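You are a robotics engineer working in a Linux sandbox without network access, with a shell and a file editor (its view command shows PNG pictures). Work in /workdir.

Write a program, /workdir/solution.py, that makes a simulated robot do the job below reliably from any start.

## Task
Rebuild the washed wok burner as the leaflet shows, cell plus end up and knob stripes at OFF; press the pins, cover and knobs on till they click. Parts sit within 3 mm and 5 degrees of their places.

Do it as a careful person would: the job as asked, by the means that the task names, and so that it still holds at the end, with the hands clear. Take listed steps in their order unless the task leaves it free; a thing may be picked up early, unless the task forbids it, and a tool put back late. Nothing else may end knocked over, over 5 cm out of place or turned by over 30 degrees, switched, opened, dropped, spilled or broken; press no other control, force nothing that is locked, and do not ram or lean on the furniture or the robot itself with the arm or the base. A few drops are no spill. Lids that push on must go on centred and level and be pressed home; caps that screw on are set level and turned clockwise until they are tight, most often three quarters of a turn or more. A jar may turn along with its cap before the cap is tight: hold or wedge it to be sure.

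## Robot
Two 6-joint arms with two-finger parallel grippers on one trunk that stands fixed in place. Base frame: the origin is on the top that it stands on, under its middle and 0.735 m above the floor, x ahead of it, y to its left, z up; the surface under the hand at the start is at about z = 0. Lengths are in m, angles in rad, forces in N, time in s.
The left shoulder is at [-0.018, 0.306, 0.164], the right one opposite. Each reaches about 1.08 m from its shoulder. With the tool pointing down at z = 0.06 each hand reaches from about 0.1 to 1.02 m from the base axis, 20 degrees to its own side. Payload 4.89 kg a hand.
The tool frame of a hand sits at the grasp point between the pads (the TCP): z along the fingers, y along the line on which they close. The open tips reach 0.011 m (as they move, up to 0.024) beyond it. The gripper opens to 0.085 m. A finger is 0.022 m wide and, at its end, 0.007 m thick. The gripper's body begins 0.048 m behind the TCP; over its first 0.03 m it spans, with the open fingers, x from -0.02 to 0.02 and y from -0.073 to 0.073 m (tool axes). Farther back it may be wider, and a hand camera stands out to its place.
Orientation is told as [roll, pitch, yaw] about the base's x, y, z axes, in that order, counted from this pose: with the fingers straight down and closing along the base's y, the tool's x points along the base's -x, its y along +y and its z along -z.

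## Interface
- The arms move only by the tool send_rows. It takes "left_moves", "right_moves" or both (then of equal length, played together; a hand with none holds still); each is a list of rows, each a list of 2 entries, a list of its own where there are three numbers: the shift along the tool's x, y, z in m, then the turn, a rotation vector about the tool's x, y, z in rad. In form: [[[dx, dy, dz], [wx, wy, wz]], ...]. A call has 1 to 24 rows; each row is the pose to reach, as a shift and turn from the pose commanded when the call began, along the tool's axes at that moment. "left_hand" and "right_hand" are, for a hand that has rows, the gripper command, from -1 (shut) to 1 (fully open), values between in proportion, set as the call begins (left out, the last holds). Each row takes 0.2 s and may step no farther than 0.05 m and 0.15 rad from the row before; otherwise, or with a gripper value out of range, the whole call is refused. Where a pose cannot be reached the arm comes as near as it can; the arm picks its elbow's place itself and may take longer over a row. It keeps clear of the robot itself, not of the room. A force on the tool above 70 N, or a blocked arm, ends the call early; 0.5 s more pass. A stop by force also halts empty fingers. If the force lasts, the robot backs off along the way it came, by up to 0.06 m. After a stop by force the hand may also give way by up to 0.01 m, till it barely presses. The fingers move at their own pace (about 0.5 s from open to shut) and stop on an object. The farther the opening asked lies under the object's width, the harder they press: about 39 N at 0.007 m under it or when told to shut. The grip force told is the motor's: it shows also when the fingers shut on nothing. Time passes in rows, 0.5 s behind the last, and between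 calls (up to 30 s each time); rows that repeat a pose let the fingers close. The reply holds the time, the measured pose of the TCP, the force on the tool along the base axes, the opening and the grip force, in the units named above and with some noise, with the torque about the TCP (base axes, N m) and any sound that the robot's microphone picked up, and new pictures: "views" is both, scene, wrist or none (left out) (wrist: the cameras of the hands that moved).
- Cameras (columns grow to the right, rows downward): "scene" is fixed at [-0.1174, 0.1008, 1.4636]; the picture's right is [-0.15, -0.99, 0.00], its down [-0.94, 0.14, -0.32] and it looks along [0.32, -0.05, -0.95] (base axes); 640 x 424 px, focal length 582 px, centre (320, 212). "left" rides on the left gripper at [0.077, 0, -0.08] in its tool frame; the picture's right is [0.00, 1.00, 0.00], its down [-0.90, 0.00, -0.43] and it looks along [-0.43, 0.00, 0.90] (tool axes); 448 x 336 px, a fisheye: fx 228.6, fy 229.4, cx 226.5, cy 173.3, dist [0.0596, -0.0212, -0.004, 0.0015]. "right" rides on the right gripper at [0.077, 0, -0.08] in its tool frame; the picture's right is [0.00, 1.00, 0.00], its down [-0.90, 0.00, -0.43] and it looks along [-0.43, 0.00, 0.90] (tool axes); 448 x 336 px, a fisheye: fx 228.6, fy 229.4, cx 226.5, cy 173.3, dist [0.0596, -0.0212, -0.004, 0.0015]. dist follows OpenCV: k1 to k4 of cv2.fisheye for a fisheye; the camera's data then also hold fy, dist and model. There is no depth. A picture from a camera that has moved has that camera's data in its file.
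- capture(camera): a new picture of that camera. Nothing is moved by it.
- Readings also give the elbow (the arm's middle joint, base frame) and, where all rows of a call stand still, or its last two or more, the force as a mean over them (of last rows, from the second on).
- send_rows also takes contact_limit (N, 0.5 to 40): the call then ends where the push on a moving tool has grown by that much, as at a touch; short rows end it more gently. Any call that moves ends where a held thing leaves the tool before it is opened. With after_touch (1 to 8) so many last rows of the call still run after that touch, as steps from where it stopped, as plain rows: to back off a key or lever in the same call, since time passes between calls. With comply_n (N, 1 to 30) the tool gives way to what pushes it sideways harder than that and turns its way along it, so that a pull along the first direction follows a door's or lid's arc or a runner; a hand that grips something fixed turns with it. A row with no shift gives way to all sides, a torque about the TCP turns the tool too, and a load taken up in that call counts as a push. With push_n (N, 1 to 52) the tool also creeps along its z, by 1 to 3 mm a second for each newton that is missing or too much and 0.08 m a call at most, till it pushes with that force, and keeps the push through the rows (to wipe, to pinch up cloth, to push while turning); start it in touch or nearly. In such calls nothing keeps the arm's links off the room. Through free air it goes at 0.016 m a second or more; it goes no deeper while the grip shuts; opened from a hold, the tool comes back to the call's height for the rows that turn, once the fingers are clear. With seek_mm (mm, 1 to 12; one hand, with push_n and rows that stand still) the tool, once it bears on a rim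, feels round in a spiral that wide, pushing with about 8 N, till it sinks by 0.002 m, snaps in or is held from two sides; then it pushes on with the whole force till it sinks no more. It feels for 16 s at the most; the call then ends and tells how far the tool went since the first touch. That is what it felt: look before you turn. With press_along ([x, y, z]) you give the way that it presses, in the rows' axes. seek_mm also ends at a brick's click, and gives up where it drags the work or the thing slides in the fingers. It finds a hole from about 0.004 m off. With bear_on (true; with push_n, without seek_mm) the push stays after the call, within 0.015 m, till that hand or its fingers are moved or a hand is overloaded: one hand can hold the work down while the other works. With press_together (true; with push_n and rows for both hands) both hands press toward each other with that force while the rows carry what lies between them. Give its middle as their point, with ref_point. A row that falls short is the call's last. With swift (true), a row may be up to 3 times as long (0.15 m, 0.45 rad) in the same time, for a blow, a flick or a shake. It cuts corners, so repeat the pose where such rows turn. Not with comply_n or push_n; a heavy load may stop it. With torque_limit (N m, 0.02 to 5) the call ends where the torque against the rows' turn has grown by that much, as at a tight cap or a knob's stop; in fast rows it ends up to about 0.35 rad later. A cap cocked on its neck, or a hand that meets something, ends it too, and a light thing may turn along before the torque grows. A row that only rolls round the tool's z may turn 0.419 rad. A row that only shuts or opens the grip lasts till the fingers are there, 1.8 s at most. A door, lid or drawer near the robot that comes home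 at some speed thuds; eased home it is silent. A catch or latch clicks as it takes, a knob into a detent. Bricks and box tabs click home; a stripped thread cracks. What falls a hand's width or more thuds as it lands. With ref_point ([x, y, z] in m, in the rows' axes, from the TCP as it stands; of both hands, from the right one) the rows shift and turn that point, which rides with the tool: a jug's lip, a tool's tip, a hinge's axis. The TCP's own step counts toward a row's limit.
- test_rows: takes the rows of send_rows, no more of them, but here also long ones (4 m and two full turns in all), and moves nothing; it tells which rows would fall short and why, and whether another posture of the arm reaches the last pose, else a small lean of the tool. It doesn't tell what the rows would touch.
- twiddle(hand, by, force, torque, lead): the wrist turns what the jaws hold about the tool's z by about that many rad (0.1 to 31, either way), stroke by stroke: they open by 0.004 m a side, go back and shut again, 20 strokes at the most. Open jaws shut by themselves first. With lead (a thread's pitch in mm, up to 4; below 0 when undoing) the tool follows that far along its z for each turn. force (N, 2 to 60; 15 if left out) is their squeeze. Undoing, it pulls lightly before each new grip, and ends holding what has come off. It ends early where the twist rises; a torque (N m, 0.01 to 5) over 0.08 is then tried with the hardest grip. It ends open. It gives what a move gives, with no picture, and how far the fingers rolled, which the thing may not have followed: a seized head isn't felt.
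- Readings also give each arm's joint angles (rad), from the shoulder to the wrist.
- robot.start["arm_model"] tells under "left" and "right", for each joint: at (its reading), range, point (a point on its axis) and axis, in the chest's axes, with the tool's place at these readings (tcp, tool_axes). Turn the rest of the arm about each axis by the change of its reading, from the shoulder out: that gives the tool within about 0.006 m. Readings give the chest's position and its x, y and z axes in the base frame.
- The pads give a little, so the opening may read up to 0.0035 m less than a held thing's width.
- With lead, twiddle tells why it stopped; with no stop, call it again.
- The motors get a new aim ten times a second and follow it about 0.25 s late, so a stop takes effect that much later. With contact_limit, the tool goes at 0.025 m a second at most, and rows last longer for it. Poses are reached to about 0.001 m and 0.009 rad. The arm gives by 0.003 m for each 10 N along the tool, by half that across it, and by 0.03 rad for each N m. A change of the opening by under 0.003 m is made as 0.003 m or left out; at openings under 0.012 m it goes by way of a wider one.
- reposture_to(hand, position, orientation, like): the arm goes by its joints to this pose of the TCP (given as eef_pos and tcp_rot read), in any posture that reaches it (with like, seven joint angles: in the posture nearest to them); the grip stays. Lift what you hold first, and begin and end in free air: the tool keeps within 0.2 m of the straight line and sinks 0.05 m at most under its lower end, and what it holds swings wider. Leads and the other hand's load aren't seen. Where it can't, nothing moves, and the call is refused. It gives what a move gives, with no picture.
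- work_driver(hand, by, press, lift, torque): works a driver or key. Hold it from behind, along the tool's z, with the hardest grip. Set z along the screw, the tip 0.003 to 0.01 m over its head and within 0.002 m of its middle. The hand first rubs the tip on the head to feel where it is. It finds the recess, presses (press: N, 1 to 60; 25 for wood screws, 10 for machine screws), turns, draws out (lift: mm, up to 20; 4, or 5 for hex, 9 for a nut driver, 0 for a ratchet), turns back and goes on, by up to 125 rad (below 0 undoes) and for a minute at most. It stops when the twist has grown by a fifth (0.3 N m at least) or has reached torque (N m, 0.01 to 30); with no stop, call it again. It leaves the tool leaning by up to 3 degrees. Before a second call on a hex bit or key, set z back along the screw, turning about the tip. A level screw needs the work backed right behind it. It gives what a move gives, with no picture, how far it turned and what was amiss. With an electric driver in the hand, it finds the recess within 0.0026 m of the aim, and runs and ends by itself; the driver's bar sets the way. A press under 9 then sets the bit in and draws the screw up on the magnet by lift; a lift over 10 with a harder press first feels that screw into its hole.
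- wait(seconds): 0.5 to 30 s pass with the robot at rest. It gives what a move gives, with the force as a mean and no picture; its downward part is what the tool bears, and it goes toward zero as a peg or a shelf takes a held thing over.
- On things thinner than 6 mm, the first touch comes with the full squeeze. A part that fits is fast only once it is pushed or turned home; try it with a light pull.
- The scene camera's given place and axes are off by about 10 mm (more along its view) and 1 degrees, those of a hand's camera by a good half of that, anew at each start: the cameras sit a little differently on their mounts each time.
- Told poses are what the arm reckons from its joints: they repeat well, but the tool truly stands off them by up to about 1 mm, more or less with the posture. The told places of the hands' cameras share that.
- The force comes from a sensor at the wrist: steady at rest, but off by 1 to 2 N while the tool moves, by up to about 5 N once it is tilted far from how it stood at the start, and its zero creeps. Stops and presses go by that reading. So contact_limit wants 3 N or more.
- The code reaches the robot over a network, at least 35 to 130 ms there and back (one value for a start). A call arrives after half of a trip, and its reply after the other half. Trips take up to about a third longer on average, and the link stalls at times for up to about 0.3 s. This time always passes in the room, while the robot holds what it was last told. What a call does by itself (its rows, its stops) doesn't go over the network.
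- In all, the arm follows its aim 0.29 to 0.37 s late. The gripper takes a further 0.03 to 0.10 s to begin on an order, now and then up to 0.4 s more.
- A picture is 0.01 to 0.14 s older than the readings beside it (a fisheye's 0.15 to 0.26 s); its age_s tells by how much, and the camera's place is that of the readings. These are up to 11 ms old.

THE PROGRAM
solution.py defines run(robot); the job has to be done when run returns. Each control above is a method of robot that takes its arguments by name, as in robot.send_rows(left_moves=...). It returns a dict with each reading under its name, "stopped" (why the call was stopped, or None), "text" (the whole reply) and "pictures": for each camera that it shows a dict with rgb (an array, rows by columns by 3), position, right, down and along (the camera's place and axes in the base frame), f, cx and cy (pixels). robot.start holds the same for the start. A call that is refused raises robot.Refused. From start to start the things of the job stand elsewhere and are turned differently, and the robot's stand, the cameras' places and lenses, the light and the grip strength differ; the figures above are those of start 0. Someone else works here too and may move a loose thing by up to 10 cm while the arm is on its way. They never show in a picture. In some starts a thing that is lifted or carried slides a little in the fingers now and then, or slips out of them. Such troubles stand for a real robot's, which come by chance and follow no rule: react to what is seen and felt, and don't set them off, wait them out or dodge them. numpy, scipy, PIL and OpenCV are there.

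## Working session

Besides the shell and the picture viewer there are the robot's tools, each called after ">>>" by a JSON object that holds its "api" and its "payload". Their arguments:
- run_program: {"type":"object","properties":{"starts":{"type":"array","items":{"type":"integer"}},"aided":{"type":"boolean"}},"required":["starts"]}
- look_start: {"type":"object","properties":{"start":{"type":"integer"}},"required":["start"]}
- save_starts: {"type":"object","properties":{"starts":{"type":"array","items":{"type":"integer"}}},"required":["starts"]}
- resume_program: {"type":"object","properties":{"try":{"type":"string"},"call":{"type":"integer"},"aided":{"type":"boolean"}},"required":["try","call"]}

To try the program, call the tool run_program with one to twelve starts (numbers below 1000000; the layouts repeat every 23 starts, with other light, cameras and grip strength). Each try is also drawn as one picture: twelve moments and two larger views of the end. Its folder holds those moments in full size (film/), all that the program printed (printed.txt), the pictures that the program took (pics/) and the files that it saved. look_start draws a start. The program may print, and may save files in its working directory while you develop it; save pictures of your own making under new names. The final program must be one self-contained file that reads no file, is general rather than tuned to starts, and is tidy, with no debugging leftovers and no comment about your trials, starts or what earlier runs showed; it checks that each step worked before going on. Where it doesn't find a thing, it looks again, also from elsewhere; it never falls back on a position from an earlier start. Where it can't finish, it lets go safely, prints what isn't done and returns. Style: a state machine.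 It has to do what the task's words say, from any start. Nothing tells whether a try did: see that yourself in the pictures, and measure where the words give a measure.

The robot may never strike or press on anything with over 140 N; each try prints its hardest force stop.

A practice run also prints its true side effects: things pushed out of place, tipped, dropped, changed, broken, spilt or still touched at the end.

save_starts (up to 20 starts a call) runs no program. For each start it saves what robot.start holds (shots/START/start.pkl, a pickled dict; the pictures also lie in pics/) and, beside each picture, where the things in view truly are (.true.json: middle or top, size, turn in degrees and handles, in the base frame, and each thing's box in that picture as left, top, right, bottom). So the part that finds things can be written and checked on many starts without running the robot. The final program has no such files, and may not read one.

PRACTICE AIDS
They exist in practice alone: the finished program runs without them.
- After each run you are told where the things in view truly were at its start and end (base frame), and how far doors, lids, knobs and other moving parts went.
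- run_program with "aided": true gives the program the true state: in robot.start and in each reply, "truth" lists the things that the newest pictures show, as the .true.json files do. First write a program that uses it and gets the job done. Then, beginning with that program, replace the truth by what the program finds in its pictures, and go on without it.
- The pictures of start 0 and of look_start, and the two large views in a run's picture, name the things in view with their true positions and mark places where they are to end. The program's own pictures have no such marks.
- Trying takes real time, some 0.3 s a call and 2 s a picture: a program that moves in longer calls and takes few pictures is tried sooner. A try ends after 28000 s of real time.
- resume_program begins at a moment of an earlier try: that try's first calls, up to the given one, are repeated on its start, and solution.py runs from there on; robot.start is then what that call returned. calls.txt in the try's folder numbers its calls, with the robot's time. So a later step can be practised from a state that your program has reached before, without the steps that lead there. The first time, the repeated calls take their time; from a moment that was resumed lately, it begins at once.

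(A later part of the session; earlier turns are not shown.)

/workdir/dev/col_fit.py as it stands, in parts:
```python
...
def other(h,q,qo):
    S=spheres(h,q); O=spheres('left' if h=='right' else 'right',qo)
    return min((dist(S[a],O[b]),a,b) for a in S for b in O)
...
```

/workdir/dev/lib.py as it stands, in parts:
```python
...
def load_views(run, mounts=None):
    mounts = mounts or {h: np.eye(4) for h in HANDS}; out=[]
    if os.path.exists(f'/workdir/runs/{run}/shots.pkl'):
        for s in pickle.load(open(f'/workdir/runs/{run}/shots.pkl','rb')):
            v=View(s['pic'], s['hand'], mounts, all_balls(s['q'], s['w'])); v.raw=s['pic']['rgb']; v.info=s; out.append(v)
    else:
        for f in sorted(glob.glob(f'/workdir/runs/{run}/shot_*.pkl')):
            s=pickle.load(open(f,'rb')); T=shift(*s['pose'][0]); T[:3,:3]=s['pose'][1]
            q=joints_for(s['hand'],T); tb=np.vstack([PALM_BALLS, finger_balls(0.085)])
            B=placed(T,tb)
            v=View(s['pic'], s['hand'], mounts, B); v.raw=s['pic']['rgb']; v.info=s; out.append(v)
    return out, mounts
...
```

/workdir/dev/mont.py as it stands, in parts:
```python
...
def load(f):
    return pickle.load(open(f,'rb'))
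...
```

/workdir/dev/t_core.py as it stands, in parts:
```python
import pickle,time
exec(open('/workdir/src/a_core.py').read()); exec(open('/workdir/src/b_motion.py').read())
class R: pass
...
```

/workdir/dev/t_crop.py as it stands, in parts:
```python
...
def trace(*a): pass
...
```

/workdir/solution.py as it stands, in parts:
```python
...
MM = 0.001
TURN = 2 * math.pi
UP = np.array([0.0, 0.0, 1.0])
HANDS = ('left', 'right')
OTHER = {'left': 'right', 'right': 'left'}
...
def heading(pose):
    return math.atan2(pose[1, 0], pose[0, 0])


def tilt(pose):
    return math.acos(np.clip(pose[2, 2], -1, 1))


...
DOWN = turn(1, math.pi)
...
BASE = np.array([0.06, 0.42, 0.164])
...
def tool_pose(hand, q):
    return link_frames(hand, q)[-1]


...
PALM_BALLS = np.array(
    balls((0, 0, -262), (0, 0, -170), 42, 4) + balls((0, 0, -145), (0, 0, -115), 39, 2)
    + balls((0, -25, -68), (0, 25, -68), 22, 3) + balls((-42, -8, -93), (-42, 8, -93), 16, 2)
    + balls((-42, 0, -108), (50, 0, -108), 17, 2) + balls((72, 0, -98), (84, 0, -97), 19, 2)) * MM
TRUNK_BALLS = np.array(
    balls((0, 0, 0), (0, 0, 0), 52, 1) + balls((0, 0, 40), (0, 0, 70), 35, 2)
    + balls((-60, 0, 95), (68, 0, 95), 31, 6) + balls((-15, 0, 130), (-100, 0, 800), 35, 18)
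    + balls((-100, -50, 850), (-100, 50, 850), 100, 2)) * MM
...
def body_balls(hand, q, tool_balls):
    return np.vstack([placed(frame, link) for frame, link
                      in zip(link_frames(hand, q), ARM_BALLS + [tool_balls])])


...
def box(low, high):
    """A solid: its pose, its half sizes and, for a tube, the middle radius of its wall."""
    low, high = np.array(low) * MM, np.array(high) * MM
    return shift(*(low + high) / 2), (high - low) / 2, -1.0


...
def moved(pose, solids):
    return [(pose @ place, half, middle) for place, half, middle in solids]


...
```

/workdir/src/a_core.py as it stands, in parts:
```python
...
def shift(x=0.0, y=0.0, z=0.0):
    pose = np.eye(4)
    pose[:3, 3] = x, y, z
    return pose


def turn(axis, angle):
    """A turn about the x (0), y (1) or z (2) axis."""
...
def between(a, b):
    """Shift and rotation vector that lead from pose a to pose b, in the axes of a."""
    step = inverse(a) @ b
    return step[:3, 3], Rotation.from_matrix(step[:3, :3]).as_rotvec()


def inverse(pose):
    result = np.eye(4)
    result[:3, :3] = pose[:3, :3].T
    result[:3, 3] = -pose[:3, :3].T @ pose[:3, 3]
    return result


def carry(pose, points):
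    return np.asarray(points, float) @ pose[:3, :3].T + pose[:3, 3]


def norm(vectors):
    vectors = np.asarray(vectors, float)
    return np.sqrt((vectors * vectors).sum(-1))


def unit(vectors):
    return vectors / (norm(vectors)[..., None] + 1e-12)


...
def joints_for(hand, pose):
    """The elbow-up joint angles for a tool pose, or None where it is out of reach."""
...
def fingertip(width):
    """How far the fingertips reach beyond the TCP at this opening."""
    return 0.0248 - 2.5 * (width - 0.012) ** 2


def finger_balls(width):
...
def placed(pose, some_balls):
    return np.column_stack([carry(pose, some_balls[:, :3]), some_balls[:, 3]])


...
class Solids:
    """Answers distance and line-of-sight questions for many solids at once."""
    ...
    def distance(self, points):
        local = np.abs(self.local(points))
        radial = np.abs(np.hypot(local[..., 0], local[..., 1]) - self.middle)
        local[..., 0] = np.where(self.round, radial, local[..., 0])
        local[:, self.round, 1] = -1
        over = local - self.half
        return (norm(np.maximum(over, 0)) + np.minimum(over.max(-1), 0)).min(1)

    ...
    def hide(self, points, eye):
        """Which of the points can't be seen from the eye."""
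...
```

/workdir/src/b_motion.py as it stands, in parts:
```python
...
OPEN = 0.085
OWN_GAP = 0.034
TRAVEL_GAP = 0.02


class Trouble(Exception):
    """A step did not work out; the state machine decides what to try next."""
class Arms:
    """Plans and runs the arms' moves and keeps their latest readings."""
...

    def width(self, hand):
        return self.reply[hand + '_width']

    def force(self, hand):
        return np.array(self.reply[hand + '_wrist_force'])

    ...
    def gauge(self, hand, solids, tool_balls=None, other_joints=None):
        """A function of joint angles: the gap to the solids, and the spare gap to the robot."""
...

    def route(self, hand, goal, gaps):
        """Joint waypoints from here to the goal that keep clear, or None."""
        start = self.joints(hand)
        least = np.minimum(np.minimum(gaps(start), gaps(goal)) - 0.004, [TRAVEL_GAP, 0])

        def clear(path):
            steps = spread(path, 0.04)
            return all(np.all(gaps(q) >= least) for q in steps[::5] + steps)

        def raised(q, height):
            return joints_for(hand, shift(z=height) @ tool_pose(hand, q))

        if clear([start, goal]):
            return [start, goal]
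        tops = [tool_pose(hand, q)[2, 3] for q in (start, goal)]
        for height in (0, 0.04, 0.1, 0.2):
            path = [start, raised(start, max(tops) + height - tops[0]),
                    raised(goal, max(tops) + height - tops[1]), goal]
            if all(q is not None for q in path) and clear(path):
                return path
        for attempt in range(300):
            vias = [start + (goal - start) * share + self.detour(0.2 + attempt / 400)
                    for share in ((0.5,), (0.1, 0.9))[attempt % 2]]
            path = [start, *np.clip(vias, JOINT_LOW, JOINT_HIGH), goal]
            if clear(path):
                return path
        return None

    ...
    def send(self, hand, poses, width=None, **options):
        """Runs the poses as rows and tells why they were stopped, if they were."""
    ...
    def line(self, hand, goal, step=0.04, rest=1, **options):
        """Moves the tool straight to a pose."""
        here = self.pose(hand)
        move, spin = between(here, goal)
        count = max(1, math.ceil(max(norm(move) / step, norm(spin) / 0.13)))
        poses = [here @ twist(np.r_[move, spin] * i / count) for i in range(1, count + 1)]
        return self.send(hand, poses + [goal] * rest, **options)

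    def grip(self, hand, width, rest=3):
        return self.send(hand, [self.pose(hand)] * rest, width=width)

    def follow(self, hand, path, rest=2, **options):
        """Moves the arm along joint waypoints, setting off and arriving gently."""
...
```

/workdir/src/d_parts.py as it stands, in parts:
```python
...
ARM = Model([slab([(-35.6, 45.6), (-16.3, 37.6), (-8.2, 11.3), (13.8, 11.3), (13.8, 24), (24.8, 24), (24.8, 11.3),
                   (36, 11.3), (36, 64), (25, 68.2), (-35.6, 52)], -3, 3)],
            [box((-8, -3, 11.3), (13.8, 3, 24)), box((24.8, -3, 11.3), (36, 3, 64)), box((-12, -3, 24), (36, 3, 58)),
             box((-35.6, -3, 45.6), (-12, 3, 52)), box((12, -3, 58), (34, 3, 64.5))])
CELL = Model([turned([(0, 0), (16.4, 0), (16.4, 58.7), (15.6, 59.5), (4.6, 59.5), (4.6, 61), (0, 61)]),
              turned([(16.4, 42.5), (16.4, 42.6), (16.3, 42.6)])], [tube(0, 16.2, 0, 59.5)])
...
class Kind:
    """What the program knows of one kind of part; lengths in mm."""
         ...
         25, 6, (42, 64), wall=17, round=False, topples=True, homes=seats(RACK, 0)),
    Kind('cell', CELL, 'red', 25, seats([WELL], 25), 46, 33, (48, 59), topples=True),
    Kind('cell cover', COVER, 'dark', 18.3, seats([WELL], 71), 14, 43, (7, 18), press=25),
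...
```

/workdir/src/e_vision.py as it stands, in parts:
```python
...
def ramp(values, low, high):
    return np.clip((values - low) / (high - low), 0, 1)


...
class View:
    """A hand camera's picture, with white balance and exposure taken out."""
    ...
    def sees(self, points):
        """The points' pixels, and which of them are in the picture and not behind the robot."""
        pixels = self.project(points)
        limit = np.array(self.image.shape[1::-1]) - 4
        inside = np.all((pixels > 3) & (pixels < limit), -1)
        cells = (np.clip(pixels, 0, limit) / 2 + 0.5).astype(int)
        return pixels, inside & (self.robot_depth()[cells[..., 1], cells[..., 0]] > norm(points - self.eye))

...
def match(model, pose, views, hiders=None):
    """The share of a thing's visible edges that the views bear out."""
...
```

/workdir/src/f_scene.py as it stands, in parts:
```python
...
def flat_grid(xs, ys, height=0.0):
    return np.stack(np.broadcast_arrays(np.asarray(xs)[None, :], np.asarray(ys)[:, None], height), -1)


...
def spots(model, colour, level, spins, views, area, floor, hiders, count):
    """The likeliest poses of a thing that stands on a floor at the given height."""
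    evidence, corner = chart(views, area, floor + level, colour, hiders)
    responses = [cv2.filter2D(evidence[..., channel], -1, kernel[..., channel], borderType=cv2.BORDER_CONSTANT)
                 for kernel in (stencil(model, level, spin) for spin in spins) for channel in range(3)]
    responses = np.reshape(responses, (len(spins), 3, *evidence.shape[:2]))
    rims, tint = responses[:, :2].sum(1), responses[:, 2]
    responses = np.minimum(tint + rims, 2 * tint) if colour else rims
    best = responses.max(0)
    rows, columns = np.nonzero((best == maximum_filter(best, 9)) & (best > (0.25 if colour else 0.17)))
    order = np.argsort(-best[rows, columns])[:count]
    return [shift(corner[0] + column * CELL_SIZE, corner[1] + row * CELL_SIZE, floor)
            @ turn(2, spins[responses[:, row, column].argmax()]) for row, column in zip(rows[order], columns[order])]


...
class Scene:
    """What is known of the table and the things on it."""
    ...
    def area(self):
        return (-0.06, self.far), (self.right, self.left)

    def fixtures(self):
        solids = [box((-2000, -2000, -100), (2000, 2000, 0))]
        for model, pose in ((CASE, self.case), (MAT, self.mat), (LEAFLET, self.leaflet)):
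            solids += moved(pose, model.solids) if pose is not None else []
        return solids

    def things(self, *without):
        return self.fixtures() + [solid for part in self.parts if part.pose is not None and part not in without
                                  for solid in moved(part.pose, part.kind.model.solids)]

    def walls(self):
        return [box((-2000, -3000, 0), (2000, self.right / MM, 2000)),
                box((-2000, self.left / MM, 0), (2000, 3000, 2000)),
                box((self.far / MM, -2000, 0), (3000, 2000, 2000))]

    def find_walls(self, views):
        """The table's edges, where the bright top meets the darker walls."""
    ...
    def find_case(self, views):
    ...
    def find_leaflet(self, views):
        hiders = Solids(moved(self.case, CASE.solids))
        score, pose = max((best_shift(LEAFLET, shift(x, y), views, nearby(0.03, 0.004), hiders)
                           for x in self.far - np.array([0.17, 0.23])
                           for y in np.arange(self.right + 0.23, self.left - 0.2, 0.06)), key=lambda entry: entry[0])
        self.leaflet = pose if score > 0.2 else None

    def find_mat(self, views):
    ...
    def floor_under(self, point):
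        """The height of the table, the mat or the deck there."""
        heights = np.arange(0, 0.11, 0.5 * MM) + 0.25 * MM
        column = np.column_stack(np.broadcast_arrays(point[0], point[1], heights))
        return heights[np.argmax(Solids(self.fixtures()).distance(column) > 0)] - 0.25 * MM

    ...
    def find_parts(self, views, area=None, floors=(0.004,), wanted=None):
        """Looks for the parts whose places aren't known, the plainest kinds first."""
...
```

View /workdir/pics/a.png

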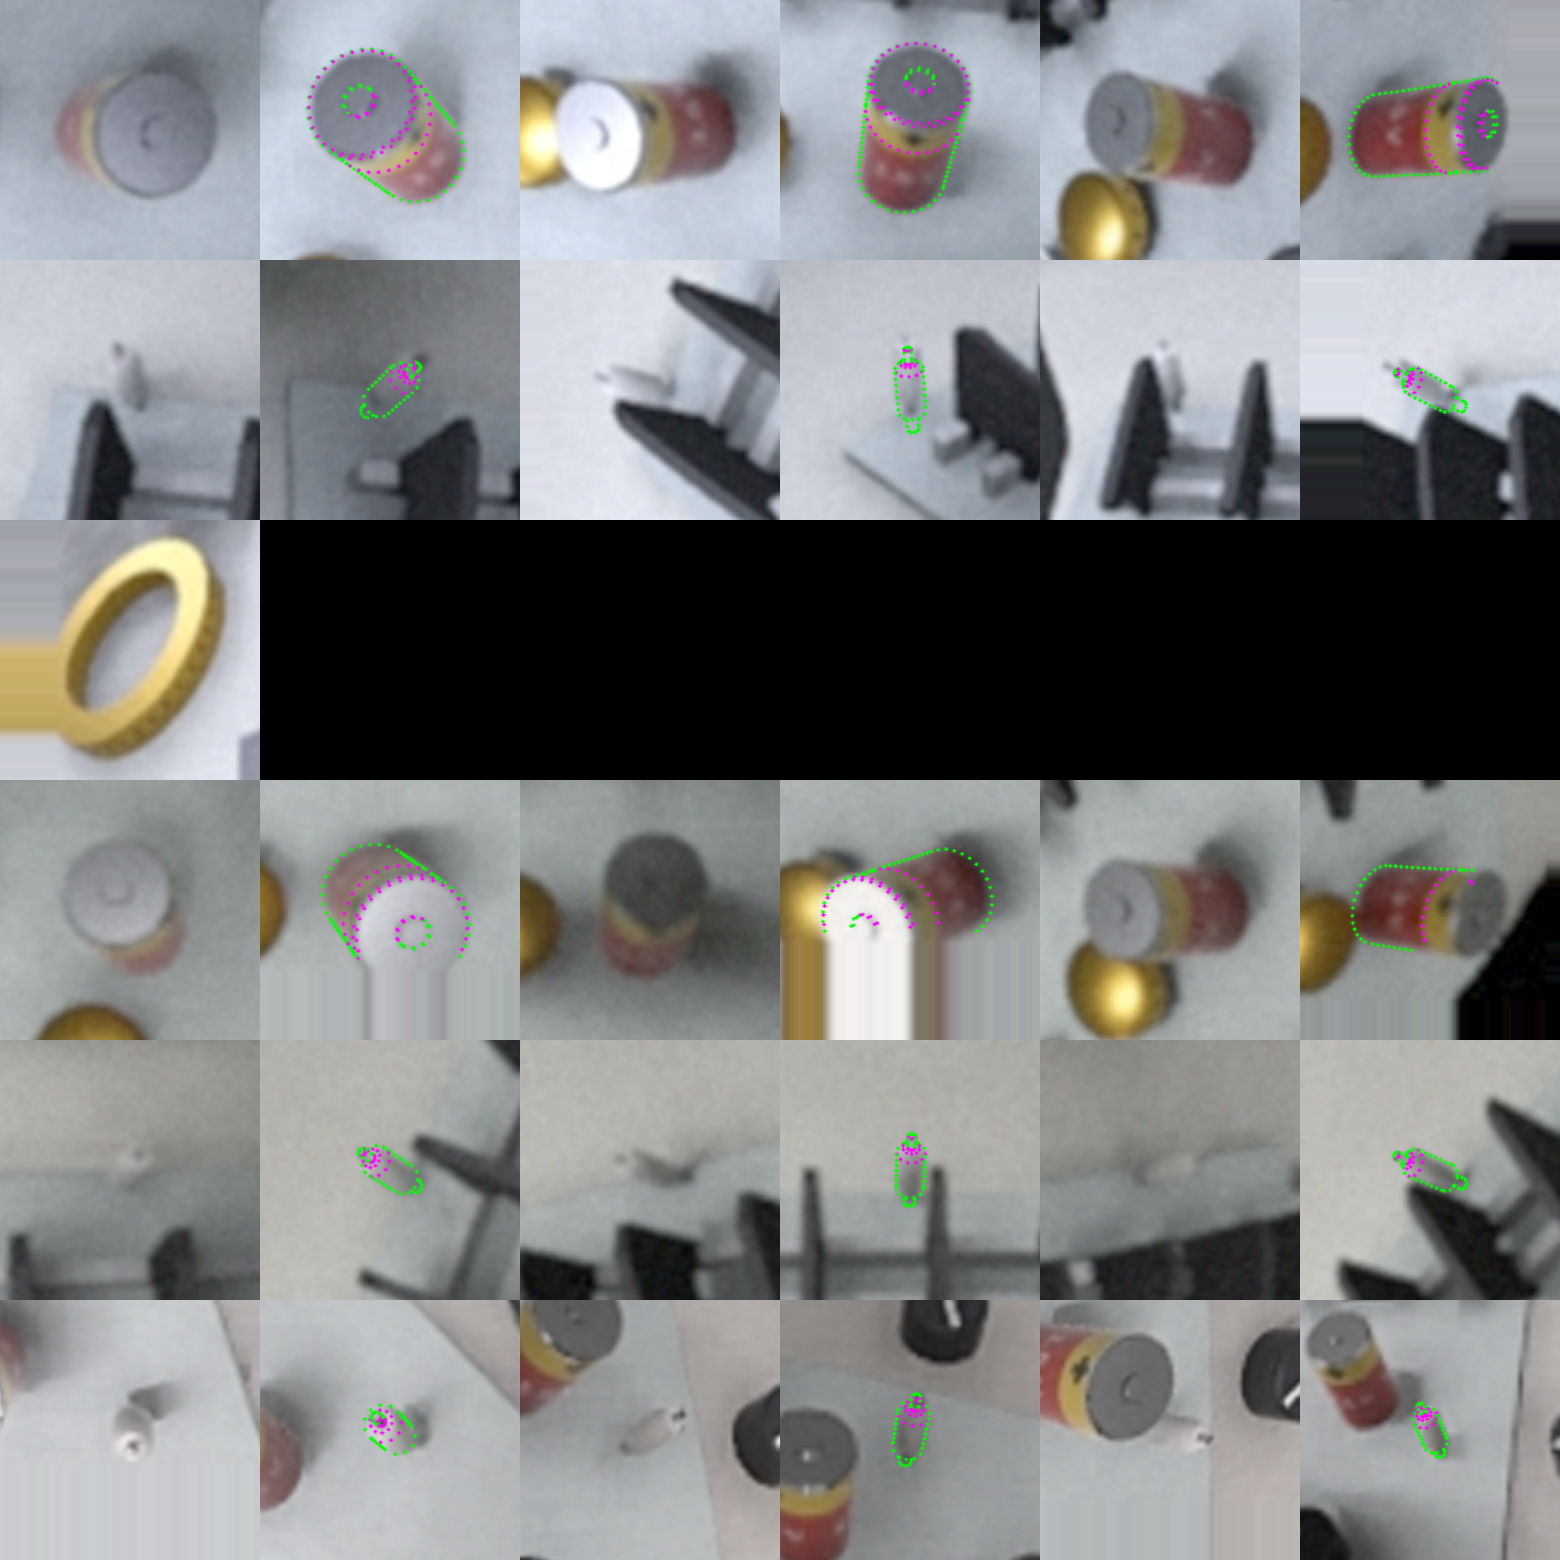

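```bash
cd /workdir
python3 - <<'E'
p='/workdir/src/f_scene.py'; s=open(p).read()
s=s.replace("(best > (0.25 if colour else 0.17))","(best > 0.15)")
open(p,'w').write(s)
p='/workdir/src/d_parts.py'; s=open(p).read()
s=s.replace("Kind('cell', CELL, 'red', 25,","Kind('cell', CELL, 'red', 14,")
open(p,'w').write(s)
E
cat > src/g_plan.py <<'E'


# ---------------------------------------------------------------- choosing where to look from

CAMERA = shift(0.077, 0, -0.08) @ turn(1, -0.445) @ turn(2, TURN / 4)
PARKED = np.array([0, -0.5, 1.0, 0.5, TURN / 4, 0])


def seconds(a, b):
    """About how long the tool takes from one pose to another."""
    move, spin = between(a, b)
    return max(norm(move) / 0.2, norm(spin) / 0.65)


def viewpoint(target, yaw, lean, distance):
    """The tool pose that has the target in the clear part of the picture, above the fingers."""
    return shift(*target) @ turn(2, yaw) @ turn(1, -lean) @ DOWN @ shift(*-carry(CAMERA, [0, -0.15 * distance, distance]))


def in_sight(camera, points, hiders, robot_balls):
    """Which points a camera at this pose would show."""
    eye = camera[:3, 3]
    x, y, z = carry(inverse(camera), points).T
    seen = (np.abs(x) < 1.1 * z) & (np.abs(y) < 0.72 * z)
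    rays, centres = points[seen] - eye, robot_balls[:, :3] - eye
    outside = norm(centres) > robot_balls[:, 3] + 0.01
    centres, radii = centres[outside], robot_balls[outside, 3] + 0.004
    along = unit(rays) @ centres.T
    blocked = (along > 0) & (along < norm(rays)[:, None]) & (norm(centres) ** 2 - along ** 2 < radii ** 2)
    seen[seen] = ~blocked.any(1)
    if seen.any():
        seen[seen] = ~hiders.hide(points[seen], eye)
    return seen


class Curiosity:
    """How much a further picture would tell about some points, after the views so far."""

    def __init__(self, points, near, views, hiders, slope=0.0):
        self.points, self.near, self.hiders, self.slope = points, near, hiders, slope
        self.past = []
        for view in views:
            seen = view.sees(points)[1]
            if seen.any():
                seen[seen] = ~hiders.hide(points[seen], view.eye)
                self.past.append((self.clarity(view.eye) * seen, unit(view.eye - points)))

    def clarity(self, eye):
        sight = eye - self.points
        slope = np.arccos(unit(sight)[:, 2])
        return ramp(-norm(sight), -1.5 * self.near, -self.near) * ramp(slope, self.slope - 0.6, self.slope)

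    def left(self, eye=None):
        """For each point, the share that is still unknown, as seen from an eye or from anywhere."""
        share = np.ones(len(self.points))
        for clarity, sight in self.past:
            alike = 0 if eye is None else ramp((unit(eye - self.points) * sight).sum(1), 0.6, 0.98)
            share *= 1 - clarity * (0.65 + 0.33 * alike)
        return share

    def gain(self, camera, robot_balls):
        eye = camera[:3, 3]
        return (self.left(eye) * self.clarity(eye)) @ in_sight(camera, self.points, self.hiders, robot_balls)


# ---------------------------------------------------------------- choosing a grip

HOVER = 0.055
SPINS = [turn(2, k * TURN / 24) for k in range(24)]
LEANS = (0, 0.2, -0.2, 0.4, -0.4, 0.6, -0.6, 0.8, -0.8, 1.0, -1.0)


@dataclass
class Plan:
    hand: str
    hold: np.ndarray       # the tool's pose in the part's frame
    opening: float
    goal: np.ndarray       # where the part is to be put


def holds(kind):
    """The ways to hold a part, the surest first: cost, the tool's pose and the opening to come with."""
    low, high = np.array(kind.band) * MM
    thickness, wall = kind.thickness * MM, kind.wall * MM
    centre = shift(wall, 0, 0) if kind.model is ARM else shift(0, wall, 0)
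    found = []
    for lean, lift, spare, flip in itertools.product(
            LEANS, (0, 3 * MM, -3 * MM), (0.022, 0.009), (0, TURN / 2) if wall else (0,)):
        middle = (low + high + lift) / 2
        depth = (middle - low - lift - 0.011 * abs(math.sin(lean))) / math.cos(lean)
        if depth > 0.5 * MM:
            hold = centre @ shift(z=middle) @ turn(2, flip) @ turn(1, lean) @ DOWN @ shift(z=depth - fingertip(thickness))
            cost = 3 * abs(lean) + 0.6 * (lift != 0) + 0.6 * (spare < 0.02) + 2 * ramp(-depth, -0.005, 0)
            found.append((cost, hold, thickness + spare))
    return sorted(found, key=lambda entry: entry[0])


class Planner:
    """Finds a hand and a hold with which a part can be both taken and put."""

    def __init__(self, arms, scene, part):
        self.arms, self.part = arms, part
        self.solids = scene.things(part) + scene.walls()
        self.everything = Solids(self.solids)
        self.gauges = {hand: arms.gauge(hand, self.everything, PALM_BALLS, PARKED) for hand in HANDS}

    def around(self, point):
        return Solids([solid for solid in self.solids if Solids([solid]).distance(point[None])[0] < 0.22])

    def cost(self, hand, pose, nearby_solids, fingers):
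        """How awkward it is to come down to this tool pose; infinite if it can't be done."""
        joints = [joints_for(hand, shift(z=height) @ pose) for height in (0, HOVER + 0.03)]
        if pose[2, 2] > -0.4 or any(q is None for q in joints):
            return math.inf
        gaps = [nearby_solids.gap(placed(shift(z=height) @ pose, fingers)) for height in (0, 0.012, 0.03)]
        if min(gaps) < 0.8 * MM:
            return math.inf
        gap, own = np.min([self.gauges[hand](q) for q in joints], 0)
        if gap < 0.005 or own < 0.002:
            return math.inf
        q = joints[0]
        return (3 * ramp(-gaps[0], -0.006, 0) + 2 * ramp(-gaps[1], -0.012, 0) + 2 * ramp(-gap, -0.025, 0)
                + 2 * ramp(-own, -0.03, 0) + 3 * ramp(-q[2], -0.9, -0.2) + 2 * ramp(abs(q[5]), 2.4, 3)
                + 3 * (1 + pose[2, 2]))

    def best(self, goal, chance=0.0):
        """The cheapest plan; chance blurs the costs so that a second try differs from the first."""
        part, kind = self.part, self.part.kind
        spins = SPINS[:1] if kind.model is ARM else SPINS
        at_part, at_goal = self.around(part.middle), self.around(goal[:3, 3])
        closed = finger_balls(kind.thickness * MM)
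        released = np.vstack([closed, finger_balls(kind.thickness * MM + RELEASE)])
        lowest, plan = math.inf, None
        for extra, hold, opening in holds(kind):
            opened = np.vstack([closed, finger_balls(opening)])
            for hand in HANDS if extra < lowest - 2 else ():
                takes = np.array([self.cost(hand, part.pose @ spin @ hold, at_part, opened) for spin in spins])
                if extra + takes.min() >= lowest:
                    continue
                puts = np.array([self.cost(hand, goal @ spin @ hold, at_goal, released) for spin in spins])
                rolls = [[0 if q is None else q[5] for q in (joints_for(hand, pose @ spin @ hold) for spin in spins)]
                         for pose in (part.pose, goal)]
                total = extra + takes[:, None] + puts + 0.3 * np.abs(np.subtract.outer(*rolls))
                total += 0.3 * np.abs(rolls[0] - self.arms.joints(hand)[5])[:, None] + self.arms.parked(hand)
                total += chance * self.arms.random.random(total.shape)
                if not kind.round:
                    total[~np.eye(len(spins), dtype=bool)] = math.inf
                take, put = np.unravel_index(total.argmin(), total.shape)
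                if total[take, put] < lowest:
                    lowest = total[take, put]
                    plan = Plan(hand, spins[take] @ hold, opening, goal @ spins[put] @ inverse(spins[take]))
        trace('plan', kind.name, plan and plan.hand, round(lowest, 2))  # dev
        return plan
E
python3 - <<'E'
p='/workdir/src/g_plan.py'; s=open(p).read()
s=s.replace("PARKED = np.array([0, -0.5, 1.0, 0.5, TURN / 4, 0])\n","").replace("HOVER = 0.055\n","HOVER = 0.055\nRELEASE = 0.008\n")
open(p,'w').write(s)
p='/workdir/src/b_motion.py'; s=open(p).read()
s=s.replace("TRAVEL_GAP = 0.02\n","TRAVEL_GAP = 0.02\nPARKED = np.array([0, -0.5, 1.0, 0.5, TURN / 4, 0])\n")
s=s.replace("""    def width(self, hand):""","""    def parked(self, hand):
        return np.abs(self.joints(hand) - PARKED).max() < 0.05

    def width(self, hand):""")
open(p,'w').write(s)
E
python3 - <<'E'
exec(open('/workdir/dev/lib.py').read())
print(CAMERA.round(3))
E
```

```text
[[ 0.    -0.903 -0.43   0.077]
 [ 1.     0.     0.     0.   ]
 [ 0.    -0.43   0.903 -0.08 ]
 [ 0.     0.     0.     1.   ]]
```

```bash
cd /workdir && cat > src/h_worker.py <<'E'


# ---------------------------------------------------------------- going about the table

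class Worker:
    """Moves the hands among the things that are known, and looks for those that aren't."""

    def __init__(self, robot):
        self.robot, self.arms = robot, Arms(robot)
        self.scene = Scene(self.robot_balls())
        self.views = [self.view(hand, robot.start) for hand in HANDS]
        self.held = None

    def robot_balls(self, hand=None, q=None):
        """The whole robot, with one arm at other joint angles if they are given."""
        arms = self.arms
        joints = {hand: q, OTHER[hand]: PARKED} if hand else {side: arms.joints(side) for side in HANDS}
        return np.vstack([TRUNK_BALLS] + [
            body_balls(side, joints[side], np.vstack([PALM_BALLS, finger_balls(arms.width(side))])) for side in HANDS])

    def view(self, hand, reply):
        dump(self, hand, reply)  # dev
        return View(reply['pictures'][hand], hand, self.scene.mounts, self.robot_balls())

    def snap(self, hand):
        self.views.append(self.view(hand, self.robot.capture(camera=hand)))
        return self.views[-1]

    def obstacles(self):
        """The known things, and room for those that may not have been seen."""
        scene = self.scene
        solids = scene.things(self.held) + [box((-2000, -2000, 0), (2000, 2000, 110 if scene.case is None else 62))]
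        if scene.leaflet is None:
            solids.append(box((scene.far / MM - 130, -2000, 0), (2000, 2000, 280)))
        return solids

    def lifted(self, hand, pose, tool_balls):
        """Joint angles that hold the tool as far over a pose as it takes to clear the things."""
        things, found = Solids(self.obstacles()), None
        for height in np.arange(0, 0.2, 0.01):
            above = shift(z=height) @ pose
            q = joints_for(hand, above)
            if q is not None:
                found = q
            if q is None or things.gap(placed(above, tool_balls)) > TRAVEL_GAP:
                break
        return found

    def path(self, hand, pose, width=None):
        arms = self.arms
        tool_balls = np.vstack([arms.tool_balls(hand), finger_balls(width or arms.width(hand))])
        gaps = arms.gauge(hand, Solids(self.obstacles() + self.scene.walls()), tool_balls)
        leave, arrive = (self.lifted(hand, end, tool_balls) for end in (arms.pose(hand), pose))
        if arrive is None:
            return None
        route = arms.route(arms.joints(hand) if leave is None else leave, arrive, gaps)
        return route and [arms.joints(hand), *route, joints_for(hand, pose)]

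    def travel(self, hand, pose, width=None, rest=2):
        """Takes a hand to a pose, over the things and with the other arm out of the way."""
        self.park(OTHER[hand])
        self.go(hand, self.path(hand, pose, width), width=width, rest=rest)

    def go(self, hand, path, **options):
        if not path:
            raise Trouble(f'the {hand} arm finds no clear way')
        stopped = self.arms.follow(hand, path, **options)
        if stopped:
            raise Trouble(f'the {hand} arm was stopped on its way: {stopped}')

    def park(self, hand):
        if not self.arms.parked(hand):
            path = self.path(hand, tool_pose(hand, PARKED))
            if not path and not self.arms.parked(OTHER[hand]):
                self.go(OTHER[hand], self.path(OTHER[hand], tool_pose(OTHER[hand], PARKED)), rest=0)
                path = self.path(hand, tool_pose(hand, PARKED))
            self.go(hand, path, rest=0)

    def look(self, points, near, hands=HANDS, slope=0.0, yaws=(0, TURN), least=0.0):
        """Takes the picture that tells most about the points for the time that it costs."""
        arms, random = self.arms, self.arms.random
        curiosity = Curiosity(points, near, self.views, Solids(self.scene.things(self.held)), slope)
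        unknown = curiosity.left() ** 3 + 1e-9
        solids = Solids(self.obstacles() + self.scene.walls())
        gauges = {hand: arms.gauge(hand, solids, arms.tool_balls(hand, OPEN), PARKED) for hand in hands}
        options = []
        for _ in range(1500):
            hand, target = random.choice(hands), points[random.choice(len(points), p=unknown / unknown.sum())]
            pose = viewpoint(target, random.uniform(*yaws), random.uniform(slope / 2 - 0.15, slope + 0.35),
                             near * random.uniform(0.75, 1.1))
            q = joints_for(hand, pose)
            if q is not None and np.all(np.array(gauges[hand](q)) > (0.012, 0.005)):
                gain = curiosity.gain(pose @ CAMERA, self.robot_balls(hand, q))
                time = 5 + seconds(arms.pose(hand), pose) + np.abs(q - arms.joints(hand))[5] + 5 * arms.parked(hand)
                options.append((gain / time * (gain > least), hand, pose))
                if len(options) == 70:
                    break
        for worth, hand, pose in sorted(options, key=lambda option: -option[0])[:3]:
            if worth > 0:
                self.park(OTHER[hand])
                path = self.path(hand, pose, OPEN)
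                if path:
                    self.go(hand, path, width=OPEN)
                    trace('look', hand, pose[:3, 3].round(2), round(worth, 2), round(curiosity.left().sum(), 1))  # dev
                    return self.snap(hand)
        return None

    def table_points(self, area):
        points = flat_grid(*(np.arange(low + 0.015, high, 0.03) for low, high in area), 0.02).reshape(-1, 3)
        points[:, 2] += [self.scene.floor_under(point) if self.scene.case is not None and norm(point - self.scene.case[:3, 3]) < 0.25 else 0 for point in points]
        free = Solids(self.scene.fixtures()).distance(points) > 0
        for foot, radius in ((BASE, 0.09), (BASE * [1, -1, 1], 0.09), (np.zeros(3), 0.06)):
            free &= norm((points - foot)[:, :2]) > radius
        return points[free]

    def calibrate(self, hand):
        """Looks at the case from several sides until it and the camera's mount are known."""
        scene = self.scene
        settled = scene.case is not None
        for attempt, yaw in enumerate(itertools.islice(itertools.cycle((-1.1, 0, 1.1)), 9)):
            if settled or scene.find_case(self.views):
                points = carry(scene.case, flat_grid(np.linspace(-0.16, 0.1, 6), np.linspace(-0.1, 0.1, 5), 0.105))
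            else:
                points = self.table_points(((0.15, 0.55), (-0.3, 0.3)))
            self.look(points.reshape(-1, 3), 0.27, (hand,), yaws=(yaw - 0.25, yaw + 0.25))
            if attempt >= 2 and scene.case is not None and scene.calibrate(hand, self.views) > 0.65:
                return
        raise Trouble('the case was not found')

    def sweep(self, hand, least):
        """Looks over the half of the table that is on this hand's side."""
        scene = self.scene
        for _ in range(12):
            scene.find_walls(self.views)
            middle = scene.case[1, 3]
            side = (middle, scene.left) if hand == 'left' else (scene.right, middle)
            if not self.look(self.table_points((scene.area[0], side)), 0.33, (hand,), slope=0.3, least=least):
                return
E
cat > src/i_job.py <<'E'


# ---------------------------------------------------------------- the state machine

class Job(Worker):
    """Each state is a method that does one step, checks it and returns the next state."""

    def work(self):
        state = self.survey
        while state:
            trace('--', state.__name__, round(self.arms.reply['t'], 1))  # dev
            try:
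                state = state()
            except Trouble as trouble:
                print('Trouble:', trouble)
                state = self.recover

    def survey(self):
        scene = self.scene
        self.calibrate('left')
        self.sweep('left', 25)
        scene.find_leaflet(self.views)
        self.calibrate('right')
        self.sweep('right', 15)
        scene.calibrate('left', self.views)
        scene.calibrate('right', self.views)
        scene.find_mat(self.views)
        scene.find_parts(self.views)
        self.skipped = []
        after_survey(self)  # dev
        return self.choose

    def choose(self):
        self.part = next((part for part in self.scene.parts if part.seat is None and part not in self.skipped), None)
        if self.part is None:
            return None
        taken = [part.seat for part in self.scene.parts if part.kind is self.part.kind and part.seat is not None]
        self.seat = next(seat for seat in self.part.kind.seats if not any(seat is other for other in taken))
        print('Next:', self.part.kind.name)
        return self.reach

    def reach(self):
        scene, part = self.scene, self.part
        if part.pose is None:
            raise Trouble('not found')
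        self.plan = plan = Planner(self.arms, scene, part).best(scene.case @ self.seat)
        if plan is None:
            raise Trouble('no grip')
        trace('hold', between(DOWN, plan.hold), plan.opening)  # dev
        self.travel(plan.hand, shift(z=HOVER) @ part.pose @ plan.hold, plan.opening)
        view = self.snap(plan.hand)
        hiders = Solids(scene.things(part))
        slack = [0.004, 0.004, 1e-6, 1e-6, 1e-6, 0.05 if not part.kind.round else 1e-6]
        pose = fit(part.kind.model, part.pose, [view], slack, hiders, (4, 3, 2, 1.5))
        trace('hover', ((pose - part.pose)[:3, 3] / MM).round(1), match(part.kind.model, pose, [view], hiders))  # dev
        note(self, part.kind.model, pose)  # dev
        part.pose = pose
        return self.take

    def settle(self, hand, pose):
        """Goes to a pose and takes out what is left of the error."""
        arms = self.arms
        stopped = arms.line(hand, pose, step=0.025)
        for _ in range(2):
            move, spin = between(arms.pose(hand), pose)
            trace('settle', (move / MM).round(2), spin.round(4))  # dev
            if stopped or norm(move) < 0.3 * MM and norm(spin) < 0.004:
                break
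            stopped = arms.line(hand, pose)
        if stopped:
            raise Trouble(f'stopped: {stopped}')

    def take(self):
        arms, part, plan = self.arms, self.part, self.plan
        hand, pose = plan.hand, part.pose @ plan.hold
        self.settle(hand, shift(z=0.03) @ pose)
        stopped = arms.line(hand, pose, step=0.005, contact_limit=8)
        trace('down', stopped, between(arms.pose(hand), pose)[0] / MM, arms.force(hand))  # dev
        if stopped:
            raise Trouble('touched something')
        plan.hold = inverse(part.pose) @ arms.pose(hand)
        arms.grip(hand, 0)
        trace('grip', arms.width(hand), arms.force(hand), arms.reply[hand + '_grip_force'])  # dev
        self.held = part
        points = part.kind.model.edges[:, 0]
        points = carry(inverse(plan.hold), points[::len(points) // 60 + 1])
        arms.load[hand] = np.column_stack([points, np.full(len(points), 2 * MM)])
        stopped = arms.line(hand, shift(z=HOVER) @ pose, step=0.015)
        trace('lift', stopped, arms.width(hand), arms.force(hand), arms.reply[hand + '_wrist_torque'])  # dev
        if stopped:
            raise Trouble(f'lift {stopped}')
        return self.bring

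    def aim(self):
        """Measures the case and the held part in one picture, and gives the tool's pose at the seat."""
        arms, scene, part, plan = self.arms, self.scene, self.part, self.plan
        model, tool, view = part.kind.model, arms.pose(plan.hand), self.snap(plan.hand)
        held = tool @ inverse(plan.hold)
        held = fit(model, held, [view], [0.002, 0.0007, 0.0007, 0.01 if model not in (PAN, RING) else 0.05, 0.01, 0.01],
                   None, (4, 3, 2, 1.5), axes=tool[:3, :3])
        hiders = Solids(moved(held, model.solids) + [solid for other in scene.parts if other.seat is not None
                                                    for solid in moved(other.pose, other.kind.model.solids)])
        case = fit(CASE, scene.case, [view], [0.002, 0.002, 0.0005, 0.002, 0.002, 0.01], hiders, (4, 3, 2, 1.5))
        trace('aim held', (between(tool @ inverse(plan.hold), held)[0] / MM).round(2), between(tool @ inverse(plan.hold), held)[1].round(3), round(match(model, held, [view]), 2),  # dev
              'case', (between(scene.case, case)[0] / MM).round(2), between(scene.case, case)[1].round(4), round(match(CASE, case, [view], hiders), 2))  # dev
        note(self, model, held)  # dev
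        note(self, CASE, case)  # dev
        plan.hold = inverse(held) @ tool
        return case @ inverse(scene.case) @ plan.goal @ plan.hold

    def bring(self):
        arms, part, plan = self.arms, self.part, self.plan
        entry = part.kind.entry * MM
        self.travel(plan.hand, shift(z=entry + 0.035) @ plan.goal @ plan.hold)
        self.settle(plan.hand, shift(z=entry + 0.007) @ self.aim())
        self.target = self.aim()
        self.settle(plan.hand, shift(z=entry + 0.004) @ self.target)
        return self.insert

    def insert(self):
        arms, part, plan = self.arms, self.part, self.plan
        hand = plan.hand
        def report(what):  # dev
            trace(what, ((arms.pose(hand) - self.target)[:3, 3] / MM).round(2), arms.force(hand), arms.width(hand), arms.reply['text'][:0], extras(arms.reply))  # dev
        stopped = arms.line(hand, shift(z=-0.012) @ self.target, step=0.002, contact_limit=5)
        report('in')  # dev
        down = (arms.pose(hand)[:3, :3].T @ -UP).tolist()
        if (arms.pose(hand) - self.target)[2, 3] > part.kind.entry * MM * 0.7:
            arms.send(hand, [arms.pose(hand)] * 3, push_n=max(part.kind.press, 10), seek_mm=4, press_along=down)
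            report('seek')  # dev
        if part.kind.press:
            for _ in range(2):
                arms.send(hand, [arms.pose(hand)] * 8, push_n=part.kind.press, press_along=down)
                report('press')  # dev
        return self.release

    def release(self):
        arms, scene, part, plan = self.arms, self.scene, self.part, self.plan
        hand = plan.hand
        arms.grip(hand, part.kind.thickness * MM + RELEASE)
        trace('open', arms.width(hand), arms.force(hand), extras(arms.reply))  # dev
        self.held, arms.load[hand] = None, np.zeros((0, 4))
        part.pose, part.seat = plan.goal, self.seat
        arms.line(hand, shift(z=0.045) @ arms.pose(hand), step=0.015)
        arms.grip(hand, OPEN)
        view = self.snap(hand)
        hiders = Solids(scene.things(part))
        pose = fit(part.kind.model, part.pose, [view], [0.001, 0.001, 0.005, 0.01, 0.01, 0.05], hiders, (6, 4, 3, 2, 1.5))
        trace('check', (between(part.pose, pose)[0] / MM).round(2), between(part.pose, pose)[1].round(3), match(part.kind.model, pose, [view], hiders))  # dev
        note(self, part.kind.model, pose)  # dev
        return self.choose

    def recover(self):
        if self.held is None and hasattr(self, 'part'):
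            self.skipped.append(self.part)
            return self.choose
        return None


def run(robot):
    Job(robot).work()
E
cat > dev/hooks.py <<'E'


# ---- development hooks
import pickle, time, re
np.set_printoptions(suppress=True, linewidth=200, precision=4)
SNAPS = []
def trace(*a):
    print('   ', *[round(float(x), 4) if isinstance(x, (float, np.floating)) else x for x in a], flush=True)
def dump(w, hand, reply):
    SNAPS.append(dict(hand=hand, pic={**reply['pictures'][hand], 'rgb': cv2.imencode('.png', reply['pictures'][hand]['rgb'])[1]}, pose=w.arms.pose(hand), t=w.arms.reply['t'],
                      q={k: w.arms.joints(k) for k in HANDS}, w={k: w.arms.width(k) for k in HANDS}, notes=[], mounts=dict(w.scene.mounts),
                      case=w.scene.case, mat=w.scene.mat, leaflet=w.scene.leaflet, walls=(w.scene.right, w.scene.left, w.scene.far),
                      parts=[(p.pose, p.seat) for p in w.scene.parts], held=getattr(w, 'held', None) and w.scene.parts.index(w.held)))
    print(f'    [snap {len(SNAPS) - 1} {hand}]')
def note(w, model, pose):
    SNAPS[-1]['notes'].append((next(k for k, v in globals().items() if v is model and k.isupper()), pose))
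def extras(reply):
    t = reply['text']
    return str(reply['stopped']) + ' | ' + ' '.join(l for l in t.split('\n') if not re.match(r'\s*(left_|right_|chest|t:)', l))[:400]
def after_survey(w):
    s = w.scene
    print('case', s.case[:3, 3], heading(s.case), 'walls', s.right, s.left, s.far, 'cpu', time.process_time())
    for p in s.parts: print('  ', p.kind.name, None if p.pose is None else ((p.middle / MM).round(1), round(tilt(p.pose), 2)))
    if 'STOP_AFTER_SURVEY' in globals(): raise SystemExit
_run = run
def run(robot):
    try:
        _run(robot)
    except SystemExit:
        pass
    finally:
        print('cpu', time.process_time())
        pickle.dump(SNAPS, open('shots.pkl', 'wb'))
E
cat > dev/build.py <<'E'
import glob, sys, re
src=''.join(open(f).read() for f in sorted(glob.glob('/workdir/src/[a-y]_*.py')))
if '--final' in sys.argv:
    src=''.join(l for l in src.splitlines(True) if not l.rstrip().endswith('# dev'))
else:
    src+=open('/workdir/dev/hooks.py').read()
    for a in sys.argv[1:]:
        src+='\n'+(open(a).read() if a.endswith('.py') else a)+'\n'
compile(src,'solution.py','exec')
open('/workdir/solution.py','w').write(src); print(len(src.splitlines()),'lines')
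E
python3 - <<'E'
p='/workdir/src/b_motion.py'; s=open(p).read()
s=s.replace('''    def route(self, hand, goal, gaps):
        """Joint waypoints from here to the goal that keep clear, or None."""
        start = self.joints(hand)
''','''    def route(self, hand, start, goal, gaps):
        """Joint waypoints from the start to the goal that keep clear, or None."""
''')
open(p,'w').write(s)
p='/workdir/src/h_worker.py'; s=open(p).read()
s=s.replace("arms.route(arms.joints(hand) if","arms.route(hand, arms.joints(hand) if")
open(p,'w').write(s)
p='/workdir/dev/lib.py'; s=open(p).read()
s=s.replace("""            v=View(s['pic'], s['hand'], mounts, all_balls""","""            if s['pic']['rgb'].ndim<3: s['pic']['rgb']=cv2.imdecode(s['pic']['rgb'],1)
            v=View(s['pic'], s['hand'], mounts, all_balls""")
open(p,'w').write(s)
E
python3 dev/build.py
```

```text
1563 lines
```

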